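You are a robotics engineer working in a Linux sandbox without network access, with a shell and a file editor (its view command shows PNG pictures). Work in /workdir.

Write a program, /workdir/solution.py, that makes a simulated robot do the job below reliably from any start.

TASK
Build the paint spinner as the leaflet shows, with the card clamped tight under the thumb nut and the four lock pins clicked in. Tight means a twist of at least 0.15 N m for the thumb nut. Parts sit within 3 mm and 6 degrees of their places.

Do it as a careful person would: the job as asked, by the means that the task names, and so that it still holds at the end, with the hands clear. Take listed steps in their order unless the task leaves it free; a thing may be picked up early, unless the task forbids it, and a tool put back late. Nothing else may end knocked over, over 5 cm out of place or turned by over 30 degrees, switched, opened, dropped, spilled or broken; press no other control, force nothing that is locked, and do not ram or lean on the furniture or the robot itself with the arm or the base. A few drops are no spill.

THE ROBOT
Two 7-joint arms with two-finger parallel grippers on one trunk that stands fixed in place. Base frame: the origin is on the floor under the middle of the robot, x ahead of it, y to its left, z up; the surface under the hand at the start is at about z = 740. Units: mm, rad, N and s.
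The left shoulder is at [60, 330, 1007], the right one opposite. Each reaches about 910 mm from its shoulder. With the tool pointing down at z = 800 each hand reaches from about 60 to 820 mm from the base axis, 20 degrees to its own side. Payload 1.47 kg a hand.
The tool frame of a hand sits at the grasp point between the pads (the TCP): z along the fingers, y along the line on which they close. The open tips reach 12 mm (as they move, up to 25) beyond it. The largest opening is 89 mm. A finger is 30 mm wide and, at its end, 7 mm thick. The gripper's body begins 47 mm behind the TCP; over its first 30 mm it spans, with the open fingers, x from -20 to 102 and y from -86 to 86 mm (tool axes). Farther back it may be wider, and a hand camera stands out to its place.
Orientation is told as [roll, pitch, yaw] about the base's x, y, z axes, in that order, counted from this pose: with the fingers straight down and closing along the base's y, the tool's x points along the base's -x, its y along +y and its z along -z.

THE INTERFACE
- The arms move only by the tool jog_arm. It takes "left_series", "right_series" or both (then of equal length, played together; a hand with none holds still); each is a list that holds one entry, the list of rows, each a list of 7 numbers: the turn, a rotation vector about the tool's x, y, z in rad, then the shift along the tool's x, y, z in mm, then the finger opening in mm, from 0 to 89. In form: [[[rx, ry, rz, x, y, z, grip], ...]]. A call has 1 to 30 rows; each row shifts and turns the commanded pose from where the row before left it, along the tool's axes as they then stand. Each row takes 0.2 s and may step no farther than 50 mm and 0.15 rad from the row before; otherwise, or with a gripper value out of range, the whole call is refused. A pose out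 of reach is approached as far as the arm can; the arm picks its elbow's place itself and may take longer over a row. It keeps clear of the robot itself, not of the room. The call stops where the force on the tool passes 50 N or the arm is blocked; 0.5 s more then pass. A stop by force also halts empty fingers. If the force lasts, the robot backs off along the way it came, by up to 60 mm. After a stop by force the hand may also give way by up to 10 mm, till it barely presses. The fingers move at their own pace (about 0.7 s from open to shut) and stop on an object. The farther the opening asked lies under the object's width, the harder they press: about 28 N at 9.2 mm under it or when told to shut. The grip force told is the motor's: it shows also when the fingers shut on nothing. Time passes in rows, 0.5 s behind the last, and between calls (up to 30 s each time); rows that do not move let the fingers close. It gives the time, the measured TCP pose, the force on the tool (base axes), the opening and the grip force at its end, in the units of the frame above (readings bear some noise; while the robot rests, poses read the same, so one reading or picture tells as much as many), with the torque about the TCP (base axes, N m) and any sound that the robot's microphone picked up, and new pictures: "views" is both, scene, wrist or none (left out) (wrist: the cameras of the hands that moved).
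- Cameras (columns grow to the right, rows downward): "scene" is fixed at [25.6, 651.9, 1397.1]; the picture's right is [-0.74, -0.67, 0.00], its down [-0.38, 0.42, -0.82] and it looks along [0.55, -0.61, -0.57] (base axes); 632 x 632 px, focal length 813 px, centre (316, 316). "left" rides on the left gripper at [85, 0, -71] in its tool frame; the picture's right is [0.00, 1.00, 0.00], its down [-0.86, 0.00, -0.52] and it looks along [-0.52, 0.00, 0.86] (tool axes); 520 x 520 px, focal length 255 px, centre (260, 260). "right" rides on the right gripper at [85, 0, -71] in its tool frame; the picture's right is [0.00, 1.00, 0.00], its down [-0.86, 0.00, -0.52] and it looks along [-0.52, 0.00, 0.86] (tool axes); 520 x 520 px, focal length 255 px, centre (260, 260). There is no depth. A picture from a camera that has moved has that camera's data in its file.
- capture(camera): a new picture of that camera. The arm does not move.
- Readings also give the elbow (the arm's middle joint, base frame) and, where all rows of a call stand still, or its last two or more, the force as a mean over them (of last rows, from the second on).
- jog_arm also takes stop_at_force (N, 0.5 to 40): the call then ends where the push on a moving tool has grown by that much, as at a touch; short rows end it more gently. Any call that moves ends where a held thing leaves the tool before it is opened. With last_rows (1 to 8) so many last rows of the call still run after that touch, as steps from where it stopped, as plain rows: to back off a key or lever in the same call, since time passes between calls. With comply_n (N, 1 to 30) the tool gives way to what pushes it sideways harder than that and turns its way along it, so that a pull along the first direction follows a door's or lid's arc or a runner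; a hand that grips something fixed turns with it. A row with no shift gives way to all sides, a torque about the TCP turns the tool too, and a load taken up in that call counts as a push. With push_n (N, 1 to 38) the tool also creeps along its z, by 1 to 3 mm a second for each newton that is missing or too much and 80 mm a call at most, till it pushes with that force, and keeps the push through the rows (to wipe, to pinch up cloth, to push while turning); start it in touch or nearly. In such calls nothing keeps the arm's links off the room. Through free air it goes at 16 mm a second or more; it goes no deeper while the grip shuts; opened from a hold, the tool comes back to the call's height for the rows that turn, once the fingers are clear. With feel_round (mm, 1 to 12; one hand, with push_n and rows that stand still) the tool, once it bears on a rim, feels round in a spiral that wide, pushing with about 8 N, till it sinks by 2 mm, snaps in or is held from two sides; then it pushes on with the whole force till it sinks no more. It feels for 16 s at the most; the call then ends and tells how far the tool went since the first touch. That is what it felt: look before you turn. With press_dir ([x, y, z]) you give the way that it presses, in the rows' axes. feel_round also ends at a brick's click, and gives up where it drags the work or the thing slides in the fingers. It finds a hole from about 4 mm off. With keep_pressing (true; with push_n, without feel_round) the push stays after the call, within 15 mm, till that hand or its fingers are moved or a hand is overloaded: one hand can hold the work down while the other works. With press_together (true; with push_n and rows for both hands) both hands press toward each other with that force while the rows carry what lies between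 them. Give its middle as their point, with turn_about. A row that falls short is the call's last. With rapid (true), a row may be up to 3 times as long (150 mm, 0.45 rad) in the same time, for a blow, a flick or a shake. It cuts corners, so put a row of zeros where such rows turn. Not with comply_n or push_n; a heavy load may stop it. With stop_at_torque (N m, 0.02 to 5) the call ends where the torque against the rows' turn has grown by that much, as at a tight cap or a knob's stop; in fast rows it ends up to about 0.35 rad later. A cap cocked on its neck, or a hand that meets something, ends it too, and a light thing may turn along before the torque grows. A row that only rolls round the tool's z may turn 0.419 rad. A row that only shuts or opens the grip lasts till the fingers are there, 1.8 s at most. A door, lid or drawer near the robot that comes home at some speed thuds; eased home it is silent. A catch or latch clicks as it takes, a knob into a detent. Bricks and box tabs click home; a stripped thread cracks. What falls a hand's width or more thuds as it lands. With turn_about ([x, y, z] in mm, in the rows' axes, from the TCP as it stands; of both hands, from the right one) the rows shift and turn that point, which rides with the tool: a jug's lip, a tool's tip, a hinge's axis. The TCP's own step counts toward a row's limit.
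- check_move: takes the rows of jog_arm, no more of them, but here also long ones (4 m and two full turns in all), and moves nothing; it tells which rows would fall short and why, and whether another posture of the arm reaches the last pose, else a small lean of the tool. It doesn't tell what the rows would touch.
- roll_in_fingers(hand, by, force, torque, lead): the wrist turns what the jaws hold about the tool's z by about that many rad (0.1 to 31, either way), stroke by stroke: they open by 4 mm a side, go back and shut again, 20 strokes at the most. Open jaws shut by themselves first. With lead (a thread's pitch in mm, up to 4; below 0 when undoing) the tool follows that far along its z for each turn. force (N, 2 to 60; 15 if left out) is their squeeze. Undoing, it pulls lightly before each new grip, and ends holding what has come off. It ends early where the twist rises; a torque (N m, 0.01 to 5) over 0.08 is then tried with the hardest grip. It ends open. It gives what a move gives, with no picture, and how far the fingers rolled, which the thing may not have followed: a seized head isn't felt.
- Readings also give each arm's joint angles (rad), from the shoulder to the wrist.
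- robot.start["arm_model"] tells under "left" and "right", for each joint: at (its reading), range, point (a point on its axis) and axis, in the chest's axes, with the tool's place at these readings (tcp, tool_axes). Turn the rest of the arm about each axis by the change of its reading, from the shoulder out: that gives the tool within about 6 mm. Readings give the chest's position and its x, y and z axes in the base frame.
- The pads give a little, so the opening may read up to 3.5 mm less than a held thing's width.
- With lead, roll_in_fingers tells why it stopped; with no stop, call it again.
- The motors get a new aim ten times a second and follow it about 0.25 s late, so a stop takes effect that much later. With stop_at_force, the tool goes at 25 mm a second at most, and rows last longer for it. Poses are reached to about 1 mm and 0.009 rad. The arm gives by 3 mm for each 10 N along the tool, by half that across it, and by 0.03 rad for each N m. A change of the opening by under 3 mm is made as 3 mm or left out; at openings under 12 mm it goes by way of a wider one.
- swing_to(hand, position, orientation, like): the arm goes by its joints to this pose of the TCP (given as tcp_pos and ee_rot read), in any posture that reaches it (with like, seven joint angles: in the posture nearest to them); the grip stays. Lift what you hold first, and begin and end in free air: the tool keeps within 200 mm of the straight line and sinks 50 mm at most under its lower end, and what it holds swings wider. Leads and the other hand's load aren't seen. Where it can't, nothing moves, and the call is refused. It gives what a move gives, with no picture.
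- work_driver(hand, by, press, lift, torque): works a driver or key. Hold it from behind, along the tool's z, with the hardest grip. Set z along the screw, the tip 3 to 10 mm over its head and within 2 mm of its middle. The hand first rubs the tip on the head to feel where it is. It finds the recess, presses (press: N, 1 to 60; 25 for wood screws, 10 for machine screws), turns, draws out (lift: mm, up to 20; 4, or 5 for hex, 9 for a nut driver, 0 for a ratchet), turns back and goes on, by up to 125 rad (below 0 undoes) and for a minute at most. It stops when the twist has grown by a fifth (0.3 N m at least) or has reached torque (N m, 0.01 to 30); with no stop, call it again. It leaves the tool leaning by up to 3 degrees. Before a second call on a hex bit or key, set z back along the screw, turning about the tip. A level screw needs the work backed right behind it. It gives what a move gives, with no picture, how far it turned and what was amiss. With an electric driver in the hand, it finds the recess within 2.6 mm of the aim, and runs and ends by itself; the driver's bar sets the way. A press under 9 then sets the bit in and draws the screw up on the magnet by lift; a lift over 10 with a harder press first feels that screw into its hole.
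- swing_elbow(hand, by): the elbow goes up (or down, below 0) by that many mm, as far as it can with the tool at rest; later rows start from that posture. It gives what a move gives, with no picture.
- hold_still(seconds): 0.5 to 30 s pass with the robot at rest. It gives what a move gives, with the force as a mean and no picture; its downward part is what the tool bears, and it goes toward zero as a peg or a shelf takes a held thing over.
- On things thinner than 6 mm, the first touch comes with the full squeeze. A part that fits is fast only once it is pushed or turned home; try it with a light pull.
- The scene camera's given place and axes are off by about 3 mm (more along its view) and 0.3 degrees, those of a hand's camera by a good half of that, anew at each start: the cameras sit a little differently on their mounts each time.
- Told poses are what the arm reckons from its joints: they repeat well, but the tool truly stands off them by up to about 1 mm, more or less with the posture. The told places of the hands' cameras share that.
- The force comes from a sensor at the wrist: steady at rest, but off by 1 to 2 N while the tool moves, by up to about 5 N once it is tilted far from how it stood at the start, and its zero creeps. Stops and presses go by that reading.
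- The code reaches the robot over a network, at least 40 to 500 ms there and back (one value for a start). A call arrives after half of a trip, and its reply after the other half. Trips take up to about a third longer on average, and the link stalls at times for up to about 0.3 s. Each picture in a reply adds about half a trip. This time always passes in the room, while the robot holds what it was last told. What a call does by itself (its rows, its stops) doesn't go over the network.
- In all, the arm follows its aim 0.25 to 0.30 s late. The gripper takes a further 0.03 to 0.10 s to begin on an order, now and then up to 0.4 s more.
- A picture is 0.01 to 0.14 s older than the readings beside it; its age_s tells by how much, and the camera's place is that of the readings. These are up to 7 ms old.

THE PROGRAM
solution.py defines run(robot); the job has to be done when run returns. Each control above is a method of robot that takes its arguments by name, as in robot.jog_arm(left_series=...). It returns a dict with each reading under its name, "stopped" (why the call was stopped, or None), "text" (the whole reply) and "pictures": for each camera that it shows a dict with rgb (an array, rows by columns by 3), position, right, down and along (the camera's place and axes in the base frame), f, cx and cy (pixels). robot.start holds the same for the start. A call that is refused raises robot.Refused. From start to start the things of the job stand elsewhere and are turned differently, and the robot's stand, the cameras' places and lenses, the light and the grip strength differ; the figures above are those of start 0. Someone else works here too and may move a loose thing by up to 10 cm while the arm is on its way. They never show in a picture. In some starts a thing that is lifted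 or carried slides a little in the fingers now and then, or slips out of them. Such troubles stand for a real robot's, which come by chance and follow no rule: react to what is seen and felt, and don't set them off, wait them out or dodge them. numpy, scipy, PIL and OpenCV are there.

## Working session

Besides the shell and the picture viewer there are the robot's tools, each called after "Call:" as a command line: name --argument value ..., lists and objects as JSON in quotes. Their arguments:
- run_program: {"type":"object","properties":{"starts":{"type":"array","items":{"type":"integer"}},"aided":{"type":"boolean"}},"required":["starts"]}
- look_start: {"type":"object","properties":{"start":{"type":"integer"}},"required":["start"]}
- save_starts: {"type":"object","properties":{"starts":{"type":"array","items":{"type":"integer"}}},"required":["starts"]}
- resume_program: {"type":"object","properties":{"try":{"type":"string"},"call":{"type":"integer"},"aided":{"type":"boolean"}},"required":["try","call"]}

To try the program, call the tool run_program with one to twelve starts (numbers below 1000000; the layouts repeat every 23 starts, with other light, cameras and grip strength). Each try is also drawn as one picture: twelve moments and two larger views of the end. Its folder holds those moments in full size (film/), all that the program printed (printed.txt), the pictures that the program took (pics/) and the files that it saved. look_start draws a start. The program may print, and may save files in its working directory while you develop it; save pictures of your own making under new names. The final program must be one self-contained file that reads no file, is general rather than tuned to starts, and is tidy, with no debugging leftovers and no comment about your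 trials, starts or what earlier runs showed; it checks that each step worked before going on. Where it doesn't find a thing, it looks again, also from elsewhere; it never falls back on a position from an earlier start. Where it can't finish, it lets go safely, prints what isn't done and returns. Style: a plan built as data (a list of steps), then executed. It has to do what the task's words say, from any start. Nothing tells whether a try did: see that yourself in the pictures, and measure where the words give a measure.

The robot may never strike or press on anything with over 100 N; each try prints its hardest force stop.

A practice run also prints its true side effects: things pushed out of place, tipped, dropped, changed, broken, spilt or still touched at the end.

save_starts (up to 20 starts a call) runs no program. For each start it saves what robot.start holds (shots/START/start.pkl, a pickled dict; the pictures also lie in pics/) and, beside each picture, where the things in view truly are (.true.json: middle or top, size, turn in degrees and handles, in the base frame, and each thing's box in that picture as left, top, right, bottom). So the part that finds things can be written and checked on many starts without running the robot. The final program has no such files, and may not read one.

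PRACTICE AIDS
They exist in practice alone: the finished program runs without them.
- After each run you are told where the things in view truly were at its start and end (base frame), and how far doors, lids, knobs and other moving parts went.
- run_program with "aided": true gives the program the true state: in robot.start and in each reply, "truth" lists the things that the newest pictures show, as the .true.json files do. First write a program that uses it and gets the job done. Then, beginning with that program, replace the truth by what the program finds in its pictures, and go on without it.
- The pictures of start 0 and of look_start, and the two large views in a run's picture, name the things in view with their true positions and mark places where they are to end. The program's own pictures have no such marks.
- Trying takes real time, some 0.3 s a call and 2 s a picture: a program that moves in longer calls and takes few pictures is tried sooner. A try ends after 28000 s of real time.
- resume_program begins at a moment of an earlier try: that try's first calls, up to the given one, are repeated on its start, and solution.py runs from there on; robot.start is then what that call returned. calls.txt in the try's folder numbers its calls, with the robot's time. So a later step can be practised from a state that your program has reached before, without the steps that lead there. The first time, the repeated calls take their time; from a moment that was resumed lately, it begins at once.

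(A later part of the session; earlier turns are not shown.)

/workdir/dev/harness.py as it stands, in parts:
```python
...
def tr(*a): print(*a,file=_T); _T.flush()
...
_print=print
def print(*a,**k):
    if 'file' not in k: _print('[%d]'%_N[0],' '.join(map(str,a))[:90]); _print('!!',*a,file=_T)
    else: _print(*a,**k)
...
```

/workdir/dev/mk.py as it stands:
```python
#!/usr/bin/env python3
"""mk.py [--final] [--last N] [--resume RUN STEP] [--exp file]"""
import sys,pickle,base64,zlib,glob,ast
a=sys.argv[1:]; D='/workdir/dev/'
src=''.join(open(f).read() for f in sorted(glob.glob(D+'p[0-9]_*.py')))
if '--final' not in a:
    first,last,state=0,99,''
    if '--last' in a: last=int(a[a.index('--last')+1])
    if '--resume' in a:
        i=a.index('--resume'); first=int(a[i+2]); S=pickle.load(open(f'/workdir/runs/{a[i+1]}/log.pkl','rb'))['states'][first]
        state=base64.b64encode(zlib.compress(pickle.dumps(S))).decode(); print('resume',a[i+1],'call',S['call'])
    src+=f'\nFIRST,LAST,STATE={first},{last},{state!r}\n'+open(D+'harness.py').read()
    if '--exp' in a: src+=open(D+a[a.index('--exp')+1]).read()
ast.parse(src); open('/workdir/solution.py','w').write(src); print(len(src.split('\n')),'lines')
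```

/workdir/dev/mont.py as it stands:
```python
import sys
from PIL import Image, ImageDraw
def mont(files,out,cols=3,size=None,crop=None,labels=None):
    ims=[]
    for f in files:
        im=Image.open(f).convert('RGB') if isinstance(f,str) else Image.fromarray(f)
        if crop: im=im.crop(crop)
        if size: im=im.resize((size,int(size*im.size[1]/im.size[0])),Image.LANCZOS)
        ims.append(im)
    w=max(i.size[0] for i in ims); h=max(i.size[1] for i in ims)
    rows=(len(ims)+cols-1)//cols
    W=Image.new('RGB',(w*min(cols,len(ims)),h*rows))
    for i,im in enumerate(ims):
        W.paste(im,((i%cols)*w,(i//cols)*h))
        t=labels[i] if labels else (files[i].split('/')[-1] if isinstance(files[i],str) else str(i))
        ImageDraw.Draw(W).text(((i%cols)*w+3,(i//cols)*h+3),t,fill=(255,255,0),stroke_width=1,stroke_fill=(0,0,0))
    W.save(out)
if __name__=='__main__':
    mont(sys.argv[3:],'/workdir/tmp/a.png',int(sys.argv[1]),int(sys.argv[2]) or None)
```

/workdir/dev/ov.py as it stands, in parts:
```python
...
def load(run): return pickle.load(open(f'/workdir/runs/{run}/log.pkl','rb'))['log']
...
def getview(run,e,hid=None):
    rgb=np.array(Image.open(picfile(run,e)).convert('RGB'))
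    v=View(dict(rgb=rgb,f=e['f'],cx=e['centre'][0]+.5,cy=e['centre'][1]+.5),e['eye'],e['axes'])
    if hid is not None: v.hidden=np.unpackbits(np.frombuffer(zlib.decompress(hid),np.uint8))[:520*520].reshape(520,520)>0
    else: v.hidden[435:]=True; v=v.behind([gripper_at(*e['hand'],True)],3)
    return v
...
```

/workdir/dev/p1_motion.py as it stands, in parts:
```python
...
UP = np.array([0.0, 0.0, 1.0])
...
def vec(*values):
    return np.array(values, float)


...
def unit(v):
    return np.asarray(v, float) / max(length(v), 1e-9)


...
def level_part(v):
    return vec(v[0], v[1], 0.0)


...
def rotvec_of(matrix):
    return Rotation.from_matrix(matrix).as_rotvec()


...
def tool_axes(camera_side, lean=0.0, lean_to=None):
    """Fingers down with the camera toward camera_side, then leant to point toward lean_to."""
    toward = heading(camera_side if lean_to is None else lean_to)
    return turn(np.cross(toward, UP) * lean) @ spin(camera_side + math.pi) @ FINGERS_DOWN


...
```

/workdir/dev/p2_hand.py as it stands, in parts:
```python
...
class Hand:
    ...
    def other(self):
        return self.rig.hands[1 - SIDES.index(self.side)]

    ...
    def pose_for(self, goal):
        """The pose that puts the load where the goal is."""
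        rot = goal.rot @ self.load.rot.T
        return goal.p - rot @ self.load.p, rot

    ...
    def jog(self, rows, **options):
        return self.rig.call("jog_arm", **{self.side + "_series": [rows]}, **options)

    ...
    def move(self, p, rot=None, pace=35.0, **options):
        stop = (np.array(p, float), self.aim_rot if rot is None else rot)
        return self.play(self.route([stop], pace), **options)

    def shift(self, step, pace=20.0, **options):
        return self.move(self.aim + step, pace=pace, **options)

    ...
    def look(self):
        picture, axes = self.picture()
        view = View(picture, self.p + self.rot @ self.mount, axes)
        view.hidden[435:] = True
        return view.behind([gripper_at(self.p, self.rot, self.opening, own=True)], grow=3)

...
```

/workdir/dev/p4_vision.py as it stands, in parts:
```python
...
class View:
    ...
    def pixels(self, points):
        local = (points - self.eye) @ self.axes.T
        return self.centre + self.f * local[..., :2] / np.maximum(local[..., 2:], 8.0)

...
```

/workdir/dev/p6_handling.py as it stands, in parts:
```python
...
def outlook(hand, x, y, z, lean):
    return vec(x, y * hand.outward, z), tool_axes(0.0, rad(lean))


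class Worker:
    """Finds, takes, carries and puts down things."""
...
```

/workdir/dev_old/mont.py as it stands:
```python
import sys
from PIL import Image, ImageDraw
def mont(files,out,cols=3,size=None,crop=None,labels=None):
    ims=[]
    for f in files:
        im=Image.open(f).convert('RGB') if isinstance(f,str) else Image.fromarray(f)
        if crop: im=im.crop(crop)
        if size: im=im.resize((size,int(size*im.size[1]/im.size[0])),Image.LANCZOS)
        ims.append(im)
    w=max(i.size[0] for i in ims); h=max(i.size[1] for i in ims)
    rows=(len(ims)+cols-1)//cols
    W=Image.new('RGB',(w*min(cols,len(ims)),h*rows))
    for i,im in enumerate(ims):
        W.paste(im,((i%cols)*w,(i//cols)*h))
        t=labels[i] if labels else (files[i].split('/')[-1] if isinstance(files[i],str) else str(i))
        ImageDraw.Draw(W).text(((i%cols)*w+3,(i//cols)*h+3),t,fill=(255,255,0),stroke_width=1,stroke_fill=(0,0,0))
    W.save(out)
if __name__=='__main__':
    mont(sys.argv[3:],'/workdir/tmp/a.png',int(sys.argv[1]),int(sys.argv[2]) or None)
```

```bash
cd /workdir && sed -n 244,276p runs/019_start13/trace.txt | cut -c1-170; sed -n 118,157p runs/019_start3/trace.txt | cut -c1-170 | tail -22; grep -n "fit\|look" runs/020_start13/trace.txt | sed -n 1,40p | cut -c1-170
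```

```text
== STEP 4 put the bearing on the spindle (call 221)
   222 292s l seat>take>travel p[475.1 143.5 795. ] w34.1 F[-0.1 -0.1 -0.3] T[ 0.02 -0.02 -0.01] 
  look #18 call 224 left q[ 0.49  0.24 -0.07  2.29  0.03  0.61 -0.12]
     fit measure bearing p[474.88 143.41 740.  ] moved [-0.34  0.21  0.  ] turned 0.0 tilt 0.0 q0.94 err [-0.1 -0.6  0. ] tilt0
     fit measure bearing p[474.88 143.42 740.  ] moved [ 0.25 -0.1   0.  ] turned 0.0 tilt 0.0 q0.93 err [-0.1 -0.6  0. ] tilt0
   225 294s l seat>take>settle p[475.5 143.4 794.7] w34.1 F[ 0.   0.  -0.2] T[-0.01 -0.02  0.  ] 
   226 296s l _run_module_as_main>seat>take p[475.3 144.3 767.1] w34.1 F[ 0.   0.  -0.1] T[-0.01 -0.01  0.  ] 
   227 297s l seat>take>settle p[475.2 144.2 767.1] w34.1 F[-0.1  0.   0. ] T[-0.02 -0.02  0.  ] 
   228 298s l seat>take>settle p[474.8 143.  767.2] w34.1 F[-0.1  0.  -0.2] T[-0.01 -0.02  0.  ] 
   229 299s l seat>take>settle p[474.7 143.1 766.2] w34.1 F[ 0.   0.1 -0.2] T[-0.02  0.    0.  ] 
   230 300s l seat>take>set_grip p[474.7 143.1 766.3] w24.1 F[-0.1 -0.1 -0.1] T[ 0.   -0.01  0.  ] 
   231 302s l seat>take>shift p[474.7 143.7 789. ] w24.1 F[ 0.   0.  -0.5] T[-0.02 -0.02  0.  ] 
   232 305s l _run_module_as_main>seat>travel p[638.3   2.6 866.7] w24.1 F[ 0.   0.1 -0.5] T[-0.02 -0.02  0.  ] 
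  look #19 call 234 left q[ 0.51  0.78  0.01  1.2  -0.01  1.16 -0.25]
     fit check_load bearing p[637.79   3.54 840.43] moved [-0.64  0.62  0.13] turned 0.0 tilt 0.1 q0.55 err [-0.2  0.5  0.4] tilt0
     fit follow_spinner tub p[639.56   0.81 762.  ] moved [0.24 0.18 0.  ] turned 0.1 tilt 0.0 q0.68 err [ 0.6 -0.2  0. ] tilt0 dyaw 0.6
   235 308s l _run_module_as_main>seat>travel p[639.1   2.6 866.2] w24.1 F[ 0.   0.  -0.3] T[-0.02 -0.01 -0.01] 
   236 310s l _run_module_as_main>seat>travel p[639.1   2.5 866.5] w24.1 F[-0.1  0.1 -0.3] T[-0.02 -0.03  0.  ] 
   237 311s l _run_module_as_main>seat p[639.    2.2 829.4] w24.1 F[ 0.1  0.  -0.2] T[-0.01  0.   -0.01] 
  look #20 call 239 left q[ 0.51  0.82  0.01  1.23 -0.01  1.09 -0.25]
     fit check_load bearing p[638.5    3.12 803.61] moved [ 0.11 -0.11  0.39] turned 0.0 tilt 0.1 q0.78 err [-0.5  0.1  0.6] tilt0
   240 313s l seat>lower_in>settle p[639.2   2.2 824.4] w24.1 F[ 0.   0.1 -0.3] T[-0.03 -0.01  0.  ] 
   241 314s l seat>lower_in>settle p[639.1   2.2 824.4] w24.1 F[-0.1  0.  -0.5] T[-0.01 -0.02  0.  ] 
   242 315s l seat>lower_in>settle p[639.    1.  824.1] w24.1 F[-0.2  0.2 -0.4] T[-0.04 -0.04 -0.01] 
   243 316s l seat>lower_in>settle p[639.7   1.2 825. ] w24.1 F[ 0.   0.2 -0.6] T[-0.04 -0.01  0.  ] 
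   244 317s l seat>lower_in>settle p[639.6   1.3 824.8] w24.1 F[ 0.1 -0.1 -0.4] T[ 0.    0.   -0.01] 
   245 318s l seat>lower_in>settle p[638.4   0.6 824.4] w24.1 F[ 0.2  0.  -0.4] T[-0.01  0.01  0.  ] 
   246 323s l seat>lower_in>shift p[639.    0.8 800.2] w23.7 F[0.  0.1 0.1] T[-0.01  0.    0.  ] stopped in row 19 (left hand): F; 
   247 324s l seat>let_go>set_grip p[639.    0.9 800.1] w33.5 F[ 0.2 -0.1  0. ] T[0.01 0.02 0.  ] 
   248 326s l seat>let_go>shift p[638.7   0.9 845.1] w33.5 F[ 0.   0.  -0.2] T[-0.01 -0.01 -0.01] 
  look #21 call 250 left q[ 0.51  0.8   0.02  1.23 -0.02  1.11 -0.24]
     fit follow_spinner tub p[639.67   0.71 762.  ] moved [ 0.11 -0.1   0.  ] turned 0.0 tilt 0.0 q0.73 err [ 0.7 -0.3  0. ] tilt0 dyaw 0.6
== end 4 ok=True call 250 t=327 real 35
   113 132s l seat>take>set_grip p[575.4 446.4 766.8] w23.6 F[ 0.  -0.1  0.1] T[0.03 0.01 0.01] 
   114 133s l seat>take>shift p[574.8 446.6 788.6] w23.6 F[-0.1 -0.4 -0.2] T[ 0.06 -0.02  0.  ] 
   115 136s l _run_module_as_main>seat>travel p[559.9  50.1 867.7] w23.6 F[0.  0.  0.1] T[ 0.   -0.01  0.01] 
  look #13 call 117 left q[ 0.78  0.46 -0.31  1.74  0.17  0.97 -0.11]
     fit check_load bearing p[559.57  50.27 840.66] moved [-0.01  0.    0.06] turned 0.0 tilt 0.2 q0.74 err [-0.4 -0.7 -0.3] tilt0
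     fit follow_spinner tub p[559.07  51.33 762.  ] moved [-0.01 -0.02  0.  ] turned 0.1 tilt 0.0 q0.71 err [ 0.1 -0.7  0. ] tilt0 dyaw -0.1
   118 139s l _run_module_as_main>seat>travel p[559.5  50.2 867.4] w23.6 F[-0.1 -0.1 -0.2] T[ 0.01 -0.01  0.  ] 
   119 140s l _run_module_as_main>seat p[559.4  50.  830.2] w23.6 F[ 0.1  0.  -0.1] T[-0.01  0.    0.  ] 
  look #14 call 121 left q[ 0.76  0.52 -0.29  1.77  0.19  0.88 -0.13]
     fit check_load bearing p[559.84  49.76 804.16] moved [ 0.27 -0.15  0.4 ] turned 0.0 tilt 0.2 q0.91 err [-0.2 -1.2  0.2] tilt0
   122 142s l seat>lower_in>settle p[559.   51.1 824.7] w23.6 F[-0.1 -0.3  0.1] T[ 0.04 -0.02  0.01] 
   123 143s l seat>lower_in>settle p[558.4  49.3 826.1] w23.6 F[0.1 0.  0.2] T[0.   0.01 0.01] 
   124 144s l seat>lower_in>settle p[558.6  50.3 825.3] w23.6 F[ 0.2 -0.1  0.3] T[0.01 0.03 0.  ] 
   125 145s l seat>lower_in>settle p[557.9  51.  825.4] w23.6 F[ 0.  -0.4  0.1] T[0.06 0.   0.  ] 
   126 145s l seat>lower_in>settle p[557.8  51.1 825.3] w23.6 F[-0.1  0.   0.1] T[-0.01 -0.02  0.  ] 
   127 146s l seat>lower_in>settle p[559.1  50.8 825.3] w23.6 F[ 0.  -0.2 -0.2] T[0.04 0.   0.01] 
   128 151s l seat>lower_in>shift p[558.8  51.2 800.4] w23.6 F[-0.1 -0.2  0.7] T[0.03 0.   0.01] stopped in row 19 (left hand): F; 
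   129 152s l seat>let_go>set_grip p[558.8  51.2 800.4] w33.6 F[ 0.1 -0.2  0.3] T[0.02 0.   0.01] 
   130 153s l seat>let_go>shift p[558.6  50.8 846.3] w33.6 F[ 0.2 -0.2 -0.3] T[0.03 0.03 0.  ] 
  look #15 call 132 left q[ 0.76  0.49 -0.29  1.77  0.17  0.92 -0.12]
     fit follow_spinner tub p[558.85  51.32 762.  ] moved [-0.21 -0.01  0.  ] turned 0.0 tilt 0.0 q0.69 err [-0.1 -0.7  0. ] tilt0 dyaw -0.1
== end 4 ok=True call 132 t=154 real 36
4:  look #0 call 55 left q[ 0.29  0.84 -0.33  1.29  0.27  1.06  0.26]
5:     fit measure tub p[735.95 219.88 740.  ] moved [-0.17 -0.42  0.  ] turned 0.1 tilt 0.0 q0.67 err [ 0.9 -0.1  0. ] tilt0 dyaw 0.4
6:     fit measure tub p[735.95 219.88 740.  ] moved [0.24 0.51 0.  ] turned 0.1 tilt 0.0 q0.67 err [ 0.9 -0.1  0. ] tilt0 dyaw 0.4
14:  look #1 call 64 left q[ 0.68  1.01 -0.2   0.83  0.17  1.32  0.56]
15:     fit check_load tub p[ 642.41 -128.29  818.93] moved [-0.5   0.03 -0.34] turned 0.0 tilt 0.1 q0.29 err [ 0.4 -1.3 -0.1] tilt0 dyaw 0.2
16:     fit follow_spinner base p[639.28   1.48 740.  ] moved [-0.42  0.96  0.  ] turned 0.0 tilt 0.0 q0.69 err [-0.7  0.5  0. ] tilt0
19:  look #2 call 68 left q[ 0.63  0.73 -0.27  1.44  0.21  1.    0.33]
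20:     fit check_load tub p[638.39   1.5  782.43] moved [-0.39  0.04 -0.31] turned 0.0 tilt 0.1 q0.39 err [ 0.4 -0.5  0.4] tilt0 dyaw 0.2
191:  look #3 call 249 left q[ 0.16  0.79 -0.23  1.36  0.19  1.01 -0.09]
192:     fit check_load tub p[708.82 263.75 771.04] moved [0.1  0.02 0.25] turned 0.0 tilt 0.2 q0.47 err [ 0.8 -1.2  0. ] tilt1 dyaw 0.3
198:   255 350s l find>overlook>travel p[ 470.9  258.  1022.1] w14.8 F[ 0.2  0.  -0.1] T[-0.02  0.01 -0.01] 
199:   256 351s l find>overlook>travel p[ 471.3  258.2 1021.7] w14.8 F[ 0.1  0.  -0.5] T[-0.01 -0.01 -0.01] 
200:  look #4 call 258 left q[ 0.37 -0.36 -0.16  2.29 -0.12  1.01  0.27]
201:   259 355s l find>overlook>travel p[ 661.8  218.1 1019.3] w14.8 F[-0.1 -0.3 -1.1] T[ 0.03 -0.09  0.01] 
202:   260 356s l find>overlook>travel p[ 661.5  218.3 1019.7] w14.8 F[ 0.  -0.4 -0.8] T[ 0.05 -0.06  0.02] 
203:  look #5 call 262 left q[ 0.35  0.14 -0.15  1.9  -0.13  0.64  0.29]
205:  look #6 call 265 left q[ 0.11  0.78 -0.16  1.36  0.13  1.02 -0.07]
206:     fit measure tub p[708.82 264.43 740.  ] moved [-0.04 -0.54  0.  ] turned 0.1 tilt 0.0 q0.62 err [ 0.8 -0.6  0. ] tilt0 dyaw 0.4
207:     fit measure tub p[708.82 264.43 740.  ] moved [-0.02  0.06  0.  ] turned 0.1 tilt 0.0 q0.62 err [ 0.8 -0.6  0. ] tilt0 dyaw 0.4
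219:  look #7 call 278 left q[ 0.62  1.   -0.06  0.85  0.05  1.3   0.59]
220:     fit check_load tub p[ 641.7  -128.42  819.36] moved [-0.56 -0.03  0.73] turned 0.2 tilt 0.5 q0.38 err [-0.2 -0.5  0.4] tilt0 dyaw 0.9
221:     fit follow_spinner base p[637.26   4.54 740.  ] moved [-2.01  3.06  0.  ] turned 0.0 tilt 0.0 q0.65 err [-0.7  0.5  0. ] tilt0
224:  look #8 call 282 left q[ 0.49  0.7  -0.08  1.48  0.06  0.96  0.43]
225:     fit check_load tub p[636.73   3.44 780.6 ] moved [-0.17 -0.02 -0.49] turned 0.1 tilt 0.4 q0.39 err [ 0.8 -0.6  0.6] tilt0 dyaw 0.2
361:  look #9 call 429 left q[ 0.47  0.65 -0.06  1.48  0.04  1.    0.45]
362:     fit confirm tub p[636.44   5.92 762.13] moved [-0.82  1.38  0.13] turned 1.6 tilt 1.5 q0.48 err [1.2 0.6 0.1] tilt0 dyaw -0.1
363:     fit confirm tub p[635.95   5.18 762.  ] moved [-0.49 -0.74  0.  ] turned 0.5 tilt 0.0 q0.46 err [1.  0.2 0. ] tilt0 dyaw 0.1
368:  look #10 call 433 left q[ 0.39  0.24  0.03  2.3  -0.02  0.6  -0.09]
369:     fit measure bearing p[474.9  143.31 740.  ] moved [-0.31  0.11  0.  ] turned 0.0 tilt 0.0 q0.96 err [-0.1 -0.7  0. ] tilt0
370:     fit measure bearing p[474.92 143.3  740.  ] moved [0.54 0.26 0.  ] turned 0.0 tilt 0.0 q0.96 err [-0.1 -0.7  0. ] tilt0
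384:  look #11 call 448 left q[ 0.48  0.76  0.05  1.23 -0.04  1.15  0.05]
385:     fit check_load bearing p[635.97   4.99 840.59] moved [-0.84  0.46 -0.21] turned 0.0 tilt 0.4 q0.47 err [-1.1 -0.  -0.4] tilt0
386:     fit follow_spinner tub p[635.66   5.45 762.  ] moved [-0.29  0.27  0.  ] turned 0.1 tilt 0.0 q0.69 err [0.7 0.4 0. ] tilt0 dyaw -0.1
389:  look #12 call 452 left q[ 0.48  0.81  0.05  1.26 -0.05  1.07  0.05]
390:     fit check_load bearing p[637.55   4.71 804.42] moved [-0.02  0.02  0.43] turned 0.0 tilt 0.4 q0.71 err [-0.5 -0.3  0.4] tilt0
616:  look #13 call 688 left q[ 0.18  0.73  0.04  1.48 -0.04  0.93 -0.29]
617:     fit check_load bearing p[680.34 196.64 771.15] moved [ 3.33 -1.91 -0.28] turned 0.0 tilt 0.1 q0.23 err [ 2.3 -1.4 -3.9] tilt42
624:   695 924s l find>overlook>travel p[ 468.9  261.7 1019.9] w33.5 F[ 0.1  0.  -0.5] T[-0.03 -0.02 -0.01] 
625:   696 925s l find>overlook>travel p[ 469.3  261.5 1019.7] w33.5 F[ 0.   0.  -0.5] T[-0.03 -0.03 -0.01] 
626:  look #14 call 698 left q[ 0.17 -0.37  0.01  2.32 -0.04  0.98  0.19]
```

View /workdir/tmp/a.png

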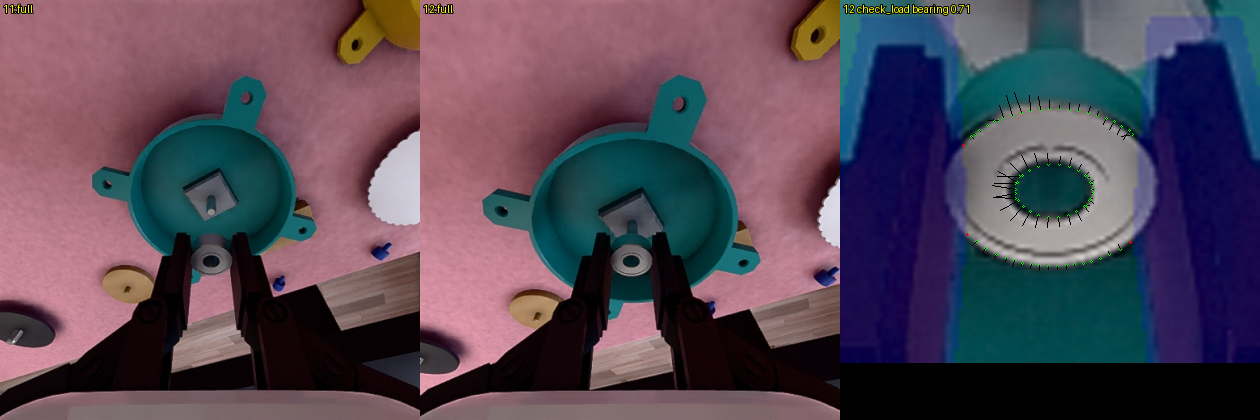

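```bash
cd /workdir && cat > dev/x2.py <<'E'

def experiment(b):
    h=b.hands[0]; D=[]
    h.other.move(*outlook(h.other,500,420,960,0))
    rot=tool_axes(0.3); P=vec(620,40,900)
    h.move(P,rot)
    def rec(tag):
        D.append((tag,h.aim.copy(),h.p,rotvec_of(h.rot@h.aim_rot.T),h.joints)); tr(tag,h.aim,h.p-h.aim,np.round(1000*rotvec_of(h.rot@h.aim_rot.T),1))
    rec('start')
    for i in range(3): h.jog([[0.0]*6+[h.grip]]); rec('zero')
    for d,n in ((vec(.2,0,0),5),(vec(-.2,0,0),5),(vec(0,.2,0),5),(vec(0,-.2,0),5),(vec(0,0,-2),8),(vec(0.3,0,-2),3),(vec(-0.3,0,-2),3),(vec(0,0.3,-2),3),(vec(0,-0.3,-2),3)):
        for i in range(n): h.shift(d,pace=1.0); rec(str(d))
    for i in range(4):
        h.shift(10*UP,pace=5); rec('up'); h.shift(-10*UP,pace=1); rec('down')
    for i in range(3):
        h.shift(10*UP,pace=5); rec('up'); h.shift(-10*UP,pace=1,stop_at_force=3.0); rec('downF')
    pickle.dump(D,open('D.pkl','wb'))
E
python3 dev/mk.py --last -1 --exp x2.py
```

```text
1780 lines
```

Call:
run_program --starts '[0]'

```text
start 0: the program ran to its end; ended at 78 s after 59 calls; force stops 0; side effects: none; picture: runs/021_start0/film.png
truly, at the start (base frame, mm): spinner base middle [703.0, -13.0, 768.0], turned -8.0 degrees; drip tub middle [736.0, 238.0, 755.0], turned -9.0 degrees; thrust bearing middle [594.0, -88.0, 745.0], turned -36.0 degrees; spinner platter middle [525.0, 309.0, 757.0], turned 142.0 degrees; spin card middle [536.0, -204.0, 759.0], turned -71.0 degrees; splash collar middle [743.0, -207.0, 759.0], turned -75.0 degrees; thumb nut middle [425.0, -183.0, 747.0], turned -18.0 degrees; lock pin middle [597.0, -41.0, 747.0], turned 59.0 degrees; lock pin middle [804.0, 14.0, 747.0], turned -4.0 degrees; lock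 pin middle [611.0, -310.0, 747.0], turned 108.0 degrees; lock pin middle [499.0, 202.0, 747.0], turned -105.0 degrees; platter rest middle [505.0, 125.0, 749.0], turned -90.0 degrees; card rest middle [536.0, -204.0, 749.0], turned -71.0 degrees; pin holder middle [505.0, -50.0, 748.0], turned -90.0 degrees
truly, at the end (base frame, mm): spinner base middle [703.0, -13.0, 768.0], turned -8.0 degrees; drip tub middle [736.0, 238.0, 755.0], turned -9.0 degrees; thrust bearing middle [594.0, -88.0, 745.0], turned -36.0 degrees; spinner platter middle [525.0, 309.0, 757.0], turned 142.0 degrees; spin card middle [536.0, -204.0, 759.0], turned -71.0 degrees; splash collar middle [743.0, -207.0, 759.0], turned -75.0 degrees; thumb nut middle [425.0, -183.0, 747.0], turned -18.0 degrees; lock pin middle [597.0, -41.0, 747.0], turned 59.0 degrees; lock pin middle [804.0, 14.0, 747.0], turned -4.0 degrees; lock pin middle [611.0, -310.0, 747.0], turned 108.0 degrees; lock pin middle [499.0, 202.0, 747.0], turned -105.0 degrees; platter rest middle [505.0, 125.0, 749.0], turned -90.0 degrees; pin holder middle [505.0, -50.0, 748.0], turned -90.0 degrees; card rest middle [536.0, -204.0, 749.0], turned -71.0 degrees; spinner leaflet middle [946.0, -50.0, 873.0], turned -89.0 degrees
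[0] The paint spinner is built.
calls 59 time 77.6
```

```bash
cd /workdir && grep -v "^   " runs/021_start0/trace.txt | cut -c1-120; python3 -c "
import pickle,numpy as np
np.set_printoptions(precision=4,suppress=True,linewidth=200)
D=pickle.load(open('runs/021_start0/D.pkl','rb'))
for d in D[:26]: print(d[0],d[4])
"
```

```text
!! The paint spinner is built.
start [620.  40. 900.] [0.6 0.4 0. ] [ 0.9 -2.9  1.6]
zero [620.  40. 900.] [ 0.6  0.6 -0.3] [ 0.   0.  -0.4]
zero [620.  40. 900.] [ 0.6  0.6 -0.3] [ 0.   0.  -0.4]
zero [620.  40. 900.] [ 0.6  0.6 -0.3] [ 0.   0.  -0.4]
[0.2 0.  0. ] [620.2  40.  900. ] [ 0.4  0.6 -0.3] [ 0.   0.  -0.4]
[0.2 0.  0. ] [620.4  40.  900. ] [ 0.2  0.6 -0.3] [ 0.   0.  -0.4]
[0.2 0.  0. ] [620.6  40.  900. ] [-0.   0.6 -0.3] [ 0.   0.  -0.4]
[0.2 0.  0. ] [620.8  40.  900. ] [ 0.2  0.  -0.4] [0.  0.  1.6]
[0.2 0.  0. ] [621.  40. 900.] [-0.   0.  -0.3] [0.  0.  0.6]
[-0.2  0.   0. ] [620.8  40.  900. ] [ 0.2  0.  -0.3] [0.  0.  0.6]
[-0.2  0.   0. ] [620.6  40.  900. ] [ 0.4  0.  -0.3] [0.  0.  0.6]
[-0.2  0.   0. ] [620.4  40.  900. ] [ 0.2  0.5 -0.2] [0.  0.  0.6]
[-0.2  0.   0. ] [620.2  40.  900. ] [ 0.3  0.6 -0.3] [0.  0.  0.6]
[-0.2  0.   0. ] [620.  40. 900.] [ 0.5  0.6 -0.3] [0.  0.  0.6]
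[0.  0.2 0. ] [620.   40.2 900. ] [ 0.5  0.4 -0.3] [0.  0.  0.6]
[0.  0.2 0. ] [620.   40.4 900. ] [ 0.5  0.2 -0.3] [0.  0.  0.6]
[0.  0.2 0. ] [620.   40.6 900. ] [ 0.5 -0.  -0.3] [0.  0.  0.6]
[0.  0.2 0. ] [620.   40.8 900. ] [ 0.5  1.  -0.4] [0.  0.  0.6]
[0.  0.2 0. ] [620.  41. 900.] [ 0.4  0.8 -0.4] [0.  0.  0.6]
[ 0.  -0.2  0. ] [620.   40.8 900. ] [ 0.4  1.  -0.4] [0.  0.  0.6]
[ 0.  -0.2  0. ] [620.   40.6 900. ] [ 0.4  1.2 -0.4] [0.  0.  0.6]
[ 0.  -0.2  0. ] [620.   40.4 900. ] [ 0.1 -0.  -0.5] [0.  0.  0.6]
[ 0.  -0.2  0. ] [620.   40.2 900. ] [ 0.2  0.3 -0.4] [0.  0.  0.6]
[ 0.  -0.2  0. ] [620.  40. 900.] [ 0.2  0.5 -0.4] [0.  0.  0.6]
[ 0.  0. -2.] [620.  40. 898.] [ 0.6  0.4 -0.6] [0.  0.  0.6]
[ 0.  0. -2.] [620.  40. 896.] [ 0.4  0.4 -0.1] [0.  0.  0.6]
[ 0.  0. -2.] [620.  40. 894.] [ 0.6  0.3 -0.8] [0.  0.  0.6]
[ 0.  0. -2.] [620.  40. 892.] [0.6 0.6 0.1] [0.  0.  0.6]
[ 0.  0. -2.] [620.  40. 890.] [ 0.6  0.6 -0.6] [0.  0.  0.6]
[ 0.  0. -2.] [620.  40. 888.] [ 0.6  0.5 -0.7] [0.  0.  0.6]
[ 0.  0. -2.] [620.  40. 886.] [ 0.8  0.7 -0.3] [0.  0.  0.6]
[ 0.  0. -2.] [620.  40. 884.] [0.3 0.4 0.3] [ 0.6 -1.9  0.6]
[ 0.3  0.  -2. ] [620.3  40.  882. ] [ 0.1  0.8 -0.3] [0.  0.  0.6]
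[ 0.3  0.  -2. ] [620.6  40.  880. ] [-0.3  0.8 -0.5] [0.  0.  0.6]
[ 0.3  0.  -2. ] [620.9  40.  878. ] [-0.4  0.9 -0.5] [0.  0.  0.6]
[-0.3  0.  -2. ] [620.6  40.  876. ] [-0.1  0.9 -0.9] [0.  0.  0.6]
[-0.3  0.  -2. ] [620.3  40.  874. ] [ 0.5  0.8 -0.7] [0.  0.  0.6]
[-0.3  0.  -2. ] [620.  40. 872.] [ 0.  -0.2 -1.1] [0.  0.  0.6]
[ 0.   0.3 -2. ] [620.   40.3 870. ] [ 1.   0.3 -1. ] [0.  0.  0.6]
[ 0.   0.3 -2. ] [620.   40.6 868. ] [ 0.1  0.9 -1.2] [0.  0.  0.6]
[ 0.   0.3 -2. ] [620.   40.9 866. ] [ 0.1  0.5 -1.4] [0.  0.  0.6]
[ 0.  -0.3 -2. ] [620.   40.6 864. ] [ 0.1  0.8 -1.5] [0.  0.  0.6]
[ 0.  -0.3 -2. ] [620.   40.3 862. ] [ 0.1  1.1 -1.5] [0.  0.  0.6]
[ 0.  -0.3 -2. ] [620.  40. 860.] [-0.1  0.3 -1.7] [0.  0.  0.6]
up [620.  40. 870.] [ 0.2  0.5 -1.2] [ 0.3 -1.   2.6]
down [620.  40. 860.] [ 0.1  0.4 -2.2] [0.  0.  0.6]
up [620.  40. 870.] [ 0.1  0.4 -1.7] [ 0.6 -1.9  1.6]
down [620.  40. 860.] [ 0.   0.8 -1.5] [0.  0.  0.6]
up [620.  40. 870.] [ 0.3  0.5 -1.2] [ 0.6 -1.9  0.6]
down [620.  40. 860.] [ 0.2  0.7 -1.7] [0.  0.  0.6]
up [620.  40. 870.] [ 0.2  1.  -1.5] [0.  0.  0.6]
down [620.  40. 860.] [ 0.2  0.8 -1.3] [0.  0.  0.6]
up [620.  40. 870.] [ 0.   0.7 -1.1] [ 0.6 -1.9  0.6]
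downF [620.  40. 860.] [-0.6  0.4 -1.9] [0.  0.  0.6]
up [620.  40. 870.] [ 0.8  0.5 -0.7] [ 0.6 -1.9  0.6]
downF [620.  40. 860.] [ 0.3  0.4 -1.7] [0.  0.  0.6]
up [620.  40. 870.] [ 0.4  0.5 -1.2] [ 0.6 -1.9  0.6]
downF [620.  40. 860.] [ 0.1  0.6 -1.7] [0.  0.  0.6]
start [ 0.771  0.644 -0.41   1.384  0.264  1.164  0.632]
zero [ 0.768  0.646 -0.41   1.381  0.264  1.168  0.63 ]
zero [ 0.768  0.646 -0.41   1.381  0.264  1.168  0.63 ]
zero [ 0.768  0.646 -0.41   1.381  0.264  1.168  0.63 ]
[0.2 0.  0. ] [ 0.768  0.646 -0.41   1.381  0.264  1.168  0.63 ]
[0.2 0.  0. ] [ 0.768  0.646 -0.41   1.381  0.264  1.168  0.63 ]
[0.2 0.  0. ] [ 0.768  0.646 -0.41   1.381  0.264  1.168  0.63 ]
[0.2 0.  0. ] [ 0.768  0.651 -0.408  1.375  0.264  1.171  0.632]
[0.2 0.  0. ] [ 0.768  0.649 -0.408  1.375  0.264  1.171  0.632]
[-0.2  0.   0. ] [ 0.768  0.649 -0.408  1.375  0.264  1.171  0.632]
[-0.2  0.   0. ] [ 0.768  0.649 -0.408  1.375  0.264  1.171  0.632]
[-0.2  0.   0. ] [ 0.768  0.646 -0.41   1.381  0.264  1.168  0.63 ]
[-0.2  0.   0. ] [ 0.768  0.646 -0.41   1.381  0.264  1.168  0.63 ]
[-0.2  0.   0. ] [ 0.768  0.646 -0.41   1.381  0.264  1.168  0.63 ]
[0.  0.2 0. ] [ 0.768  0.646 -0.41   1.381  0.264  1.168  0.63 ]
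[0.  0.2 0. ] [ 0.768  0.646 -0.41   1.381  0.264  1.168  0.63 ]
[0.  0.2 0. ] [ 0.768  0.646 -0.41   1.381  0.264  1.168  0.63 ]
[0.  0.2 0. ] [ 0.768  0.644 -0.41   1.384  0.264  1.166  0.628]
[0.  0.2 0. ] [ 0.768  0.644 -0.41   1.384  0.264  1.166  0.628]
[ 0.  -0.2  0. ] [ 0.768  0.644 -0.41   1.384  0.264  1.166  0.628]
[ 0.  -0.2  0. ] [ 0.768  0.644 -0.41   1.384  0.264  1.166  0.628]
[ 0.  -0.2  0. ] [ 0.768  0.646 -0.408  1.381  0.264  1.168  0.63 ]
[ 0.  -0.2  0. ] [ 0.768  0.646 -0.408  1.381  0.264  1.168  0.63 ]
[ 0.  -0.2  0. ] [ 0.768  0.646 -0.41   1.381  0.264  1.168  0.63 ]
[ 0.  0. -2.] [ 0.768  0.649 -0.408  1.382  0.264  1.164  0.63 ]
[ 0.  0. -2.] [ 0.768  0.651 -0.407  1.386  0.265  1.159  0.63 ]
```

```bash
cd /workdir && cat > dev/x3.py <<'E'

def _lower(self, hand, goal, entry, force=3.0, home=None):
    p, rot = hand.pose_for(goal); ahead = unit(level_part(rot[:, 0])); side=np.cross(UP,ahead); res=[]
    hand.move(p+(entry+16)*UP,rot); hand.look()
    hand.move(p+(entry+16)*UP-30*ahead,rot); hand.look()
    hand.move(p+(entry+16)*UP+30*side,rot); hand.look()
    tests=[(a,c,2.0,0.5) for a,c in ((0,0),(1,0),(-1,0),(0,1),(0,-1),(2,0),(-2,0),(0,2),(0,-2),(3,0),(-3,0))]+[(2,0,3,1.5),(-2,0,3,1.5),(2,0,6,1.0),(-2,0,6,1.0),(3,0,10,1.0)]
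    for a,c,f,pace in tests:
        s=p+a*ahead+c*side
        hand.move(s+(entry+5)*UP,rot,pace=5); m=hand.p-s
        hand.move(s+(entry+1.5)*UP,rot,pace=5); m=(m+hand.p-s)/2
        hand.shift(-10*UP,pace=pace,stop_at_force=f)
        d=hand.p-p
        hand.move(vec(*hand.p[:2],p[2]+entry+4),pace=3.0); hand.look()
        res.append('\n(%g,%g,F%g) pre(%.1f,%.1f) end(%.1f,%.1f) h%.1f w%.1f tilt%s base%s'%(a,c,f,a+m@ahead,c+m@side,d@ahead,d@side,d[2],hand.opening,_TRUTH['bearing'][0]['tilt'],_TRUTH['tub'][0]['centre'][:2]))
    _print(''.join(res))
    raise SystemError
Worker.lower_in=_lower
E
python3 dev/mk.py --resume 019_start13 4 --last 4 --exp x3.py
```

```text
resume 019_start13 call 221
1781 lines
```

Call:
resume_program --try "019_start13" --call 221 --aided true

```text
start 13: the program ran to its end; ended at 433 s after 120 calls; force stops 0; side effects: spinner bearing is still touched; picture: runs/022_start13/film.png
truly, at the start (base frame, mm): spinner base middle [682.0, 9.0, 768.0], turned -127.0 degrees; drip tub middle [735.0, 220.0, 755.0], turned 108.0 degrees; thrust bearing middle [475.0, 144.0, 745.0], turned -3.0 degrees; spinner platter middle [561.0, 380.0, 757.0], turned 61.0 degrees; spin card middle [555.0, -175.0, 759.0], turned -90.0 degrees; splash collar middle [717.0, -211.0, 759.0], turned 159.0 degrees; thumb nut middle [494.0, -310.0, 747.0], turned 110.0 degrees; lock pin middle [465.0, -137.0, 747.0], turned -52.0 degrees; lock pin middle [468.0, -11.0, 747.0], turned -41.0 degrees; lock pin middle [563.0, -303.0, 747.0], turned -158.0 degrees; lock pin middle [489.0, 32.0, 747.0], turned -42.0 degrees; platter rest middle [555.0, 175.0, 749.0], turned -90.0 degrees; pin holder middle [555.0, 0.0, 748.0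], turned -90.0 degrees; card rest middle [555.0, -175.0, 749.0], turned -90.0 degrees
truly, at the end (base frame, mm): spinner base middle [639.0, 1.0, 768.0], turned -90.0 degrees; drip tub middle [639.0, 1.0, 777.0], turned 90.0 degrees; thrust bearing middle [642.0, 1.0, 809.0], turned 7.0 degrees; spinner platter middle [561.0, 380.0, 757.0], turned 61.0 degrees; spin card middle [555.0, -175.0, 759.0], turned -90.0 degrees; splash collar middle [717.0, -211.0, 759.0], turned 159.0 degrees; thumb nut middle [494.0, -310.0, 747.0], turned 110.0 degrees; lock pin middle [465.0, -137.0, 747.0], turned -52.0 degrees; lock pin middle [468.0, -11.0, 747.0], turned -41.0 degrees; lock pin middle [563.0, -303.0, 747.0], turned -158.0 degrees; lock pin middle [489.0, 32.0, 747.0], turned -42.0 degrees; pin holder middle [555.0, 0.0, 748.0], turned -90.0 degrees; card rest middle [555.0, -175.0, 749.0], turned -90.0 degrees; platter rest middle [555.0, 175.0, 749.0], turned -90.0 degrees; spinner leaflet middle [982.0, 77.0, 873.0], turned -81.0 degrees

(0,0,F2) pre(-0.4,0.4) end(-0.1,-0.2) h20.9 w24.1 tilt0 base[639.0, 1.0]
(1,0,F2) pre(0.7,0.2) end(0.6,-0.3) h20.6 w23.7 tilt2 base[639.0, 1.0]
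(-1,0,F2) pre(-0.7,0.9) end(-0.7,1.1) h21.9 w23.7 tilt3 base[639.0, 1.0]
(0,1,F2) pre(-0.2,0.4) end(0.4,-0.1) h20.8 w23.7 tilt2 base[639.0, 1.0]
(0,-1,F2) pre(-0.7,-0.3) end(-0.0,-1.0) h20.2 w23.7 tilt2 base[639.0, 1.0]
(2,0,F2) pre(1.5,0.6) end(1.7,0.7) h21.5 w23.7 tilt2 base[639.0, 1.0]
(-2,0,F2) pre(-2.5,-0.6) end(-2.5,-0.6) h21.9 w23.7 tilt3 base[639.0, 1.0]
(0,2,F2) pre(-0.1,2.6) end(0.3,2.7) h21.5 w23.7 tilt2 base[639.0, 1.0]
(0,-2,F2) pre(-0.5,-2.0) end(0.1,-1.7) h19.7 w23.7 tilt1 base[639.0, 1.0]
(3,0,F2) pre(3.0,-0.4) end(3.2,-0.5) h21.3 w23.7 tilt2 base[639.0, 1.0]
(-3,0,F2) pre(-3.1,0.0) end(-3.1,0.0) h21.6 w23.7 tilt2 base[639.0, 1.0]
(2,0,F3) pre(1.3,-0.1) end(1.6,0.0) h20.0 w23.7 tilt8 base[639.0, 1.0]
(-2,0,F3) pre(-1.2,-0.2) end(-1.2,-0.5) h21.6 w23.7 tilt8 base[639.0, 1.0]
(2,0,F6) pre(1.2,0.6) end(1.1,-1.3) h14.9 w23.7 tilt11 base[639.0, 1.0]
(-2,0,F6) pre(-2.5,0.9) end(-2.9,1.3) h19.2 w23.7 tilt1 base[639.0, 1.0]
(3,0,F10) pre(2.8,-0.2) end(3.9,-0.0) h18.0 w23.7 tilt8 base[639.0, 1.0]
Traceback (most recent call last):
  File "solution.py", line 1757, in run
    _run(robot)
    ~~~~^^^^^^^
  File "solution.py", line 1665, in run
    if not carry_out(builder, step):
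           ~~~~~~~~~^^^^^^^^^^^^^^^
  File "solution.py", line 1728, in carry_out
    ok=_carry_out(b,step)
  File "solution.py", line 1655, in carry_out
    step.action(builder, *step.arguments)
    ~~~~~~~~~~~^^^^^^^^^^^^^^^^^^^^^^^^^^
  File "solution.py", line 1418, in seat
    height = self.lower_in(hand, self.seat_of(kind, turned), part.entry)
  File "solution.py", line 1779, in _lower
    raise SystemError
SystemError

calls 341 time 432.8
```

```bash
cd /workdir && grep -n "look\|fit" runs/022_start13/trace.txt | head -14 | cut -c1-170; cat > tmp/z.py <<'E'
import sys; sys.path.insert(0,'/workdir/dev')
from ov import *
run='022_start13'; L=load(run); ims=[]
for k in (1,2,3,4,5,6):
    v=getview(run,L[k]); c=v.pixels(vec(639,1,740+52)).round().astype(int)
    crop=v.rgb[max(0,c[1]-60):c[1]+60,max(0,c[0]-60):c[0]+60]
    ims.append(cv2.resize(np.clip(crop*1.3,0,255).astype(np.uint8),(480,480),interpolation=cv2.INTER_CUBIC))
mont(ims,'/workdir/tmp/a.png',3)
E
python3 tmp/z.py
```

```text
3:  look #0 call 224 left q[ 0.49  0.24 -0.07  2.29  0.03  0.61 -0.12]
4:     fit measure bearing p[474.95 143.44 740.  ] moved [-0.27  0.24  0.  ] turned 0.0 tilt 0.0 q0.94 err [-0.  -0.6  0. ] tilt0
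5:     fit measure bearing p[474.95 143.44 740.  ] moved [0.58 0.38 0.  ] turned 0.0 tilt 0.0 q0.94 err [-0.  -0.6  0. ] tilt0
12:  look #1 call 232 left q[ 0.53  0.78 -0.03  1.2   0.02  1.16 -0.01]
13:     fit check_load bearing p[637.88   2.25 839.62] moved [-0.65  0.39 -0.38] turned 0.0 tilt 0.2 q0.53 err [-1.1 -0.8 -0.4] tilt0
14:     fit follow_spinner tub p[639.4    0.87 762.  ] moved [0.08 0.24 0.  ] turned 0.1 tilt 0.0 q0.70 err [ 0.4 -0.1  0. ] tilt0 dyaw 0.5
17:  look #2 call 236 left q[ 0.53  0.82 -0.03  1.24  0.02  1.08 -0.01]
18:     fit check_load bearing p[638.42   2.27 803.49] moved [-0.16  0.12  0.16] turned 0.0 tilt 0.2 q0.66 err [-0.6 -0.7 -0.5] tilt0
20:  look #3 call 239 left q[ 0.53  0.81 -0.03  1.23  0.02  1.1  -0.01]
22:  look #4 call 242 left q[ 0.53  0.69 -0.03  1.44  0.02  1.01 -0.01]
24:  look #5 call 245 left q[ 0.49  0.81 -0.03  1.23  0.02  1.1  -0.05]
29:  look #6 call 251 left q[ 0.53  0.83 -0.02  1.24  0.01  1.08 -0.  ]
34:  look #7 call 257 left q[ 0.53  0.83 -0.02  1.23  0.01  1.08 -0.  ]
39:  look #8 call 263 left q[ 0.53  0.83 -0.02  1.23  0.02  1.09 -0.01]
```

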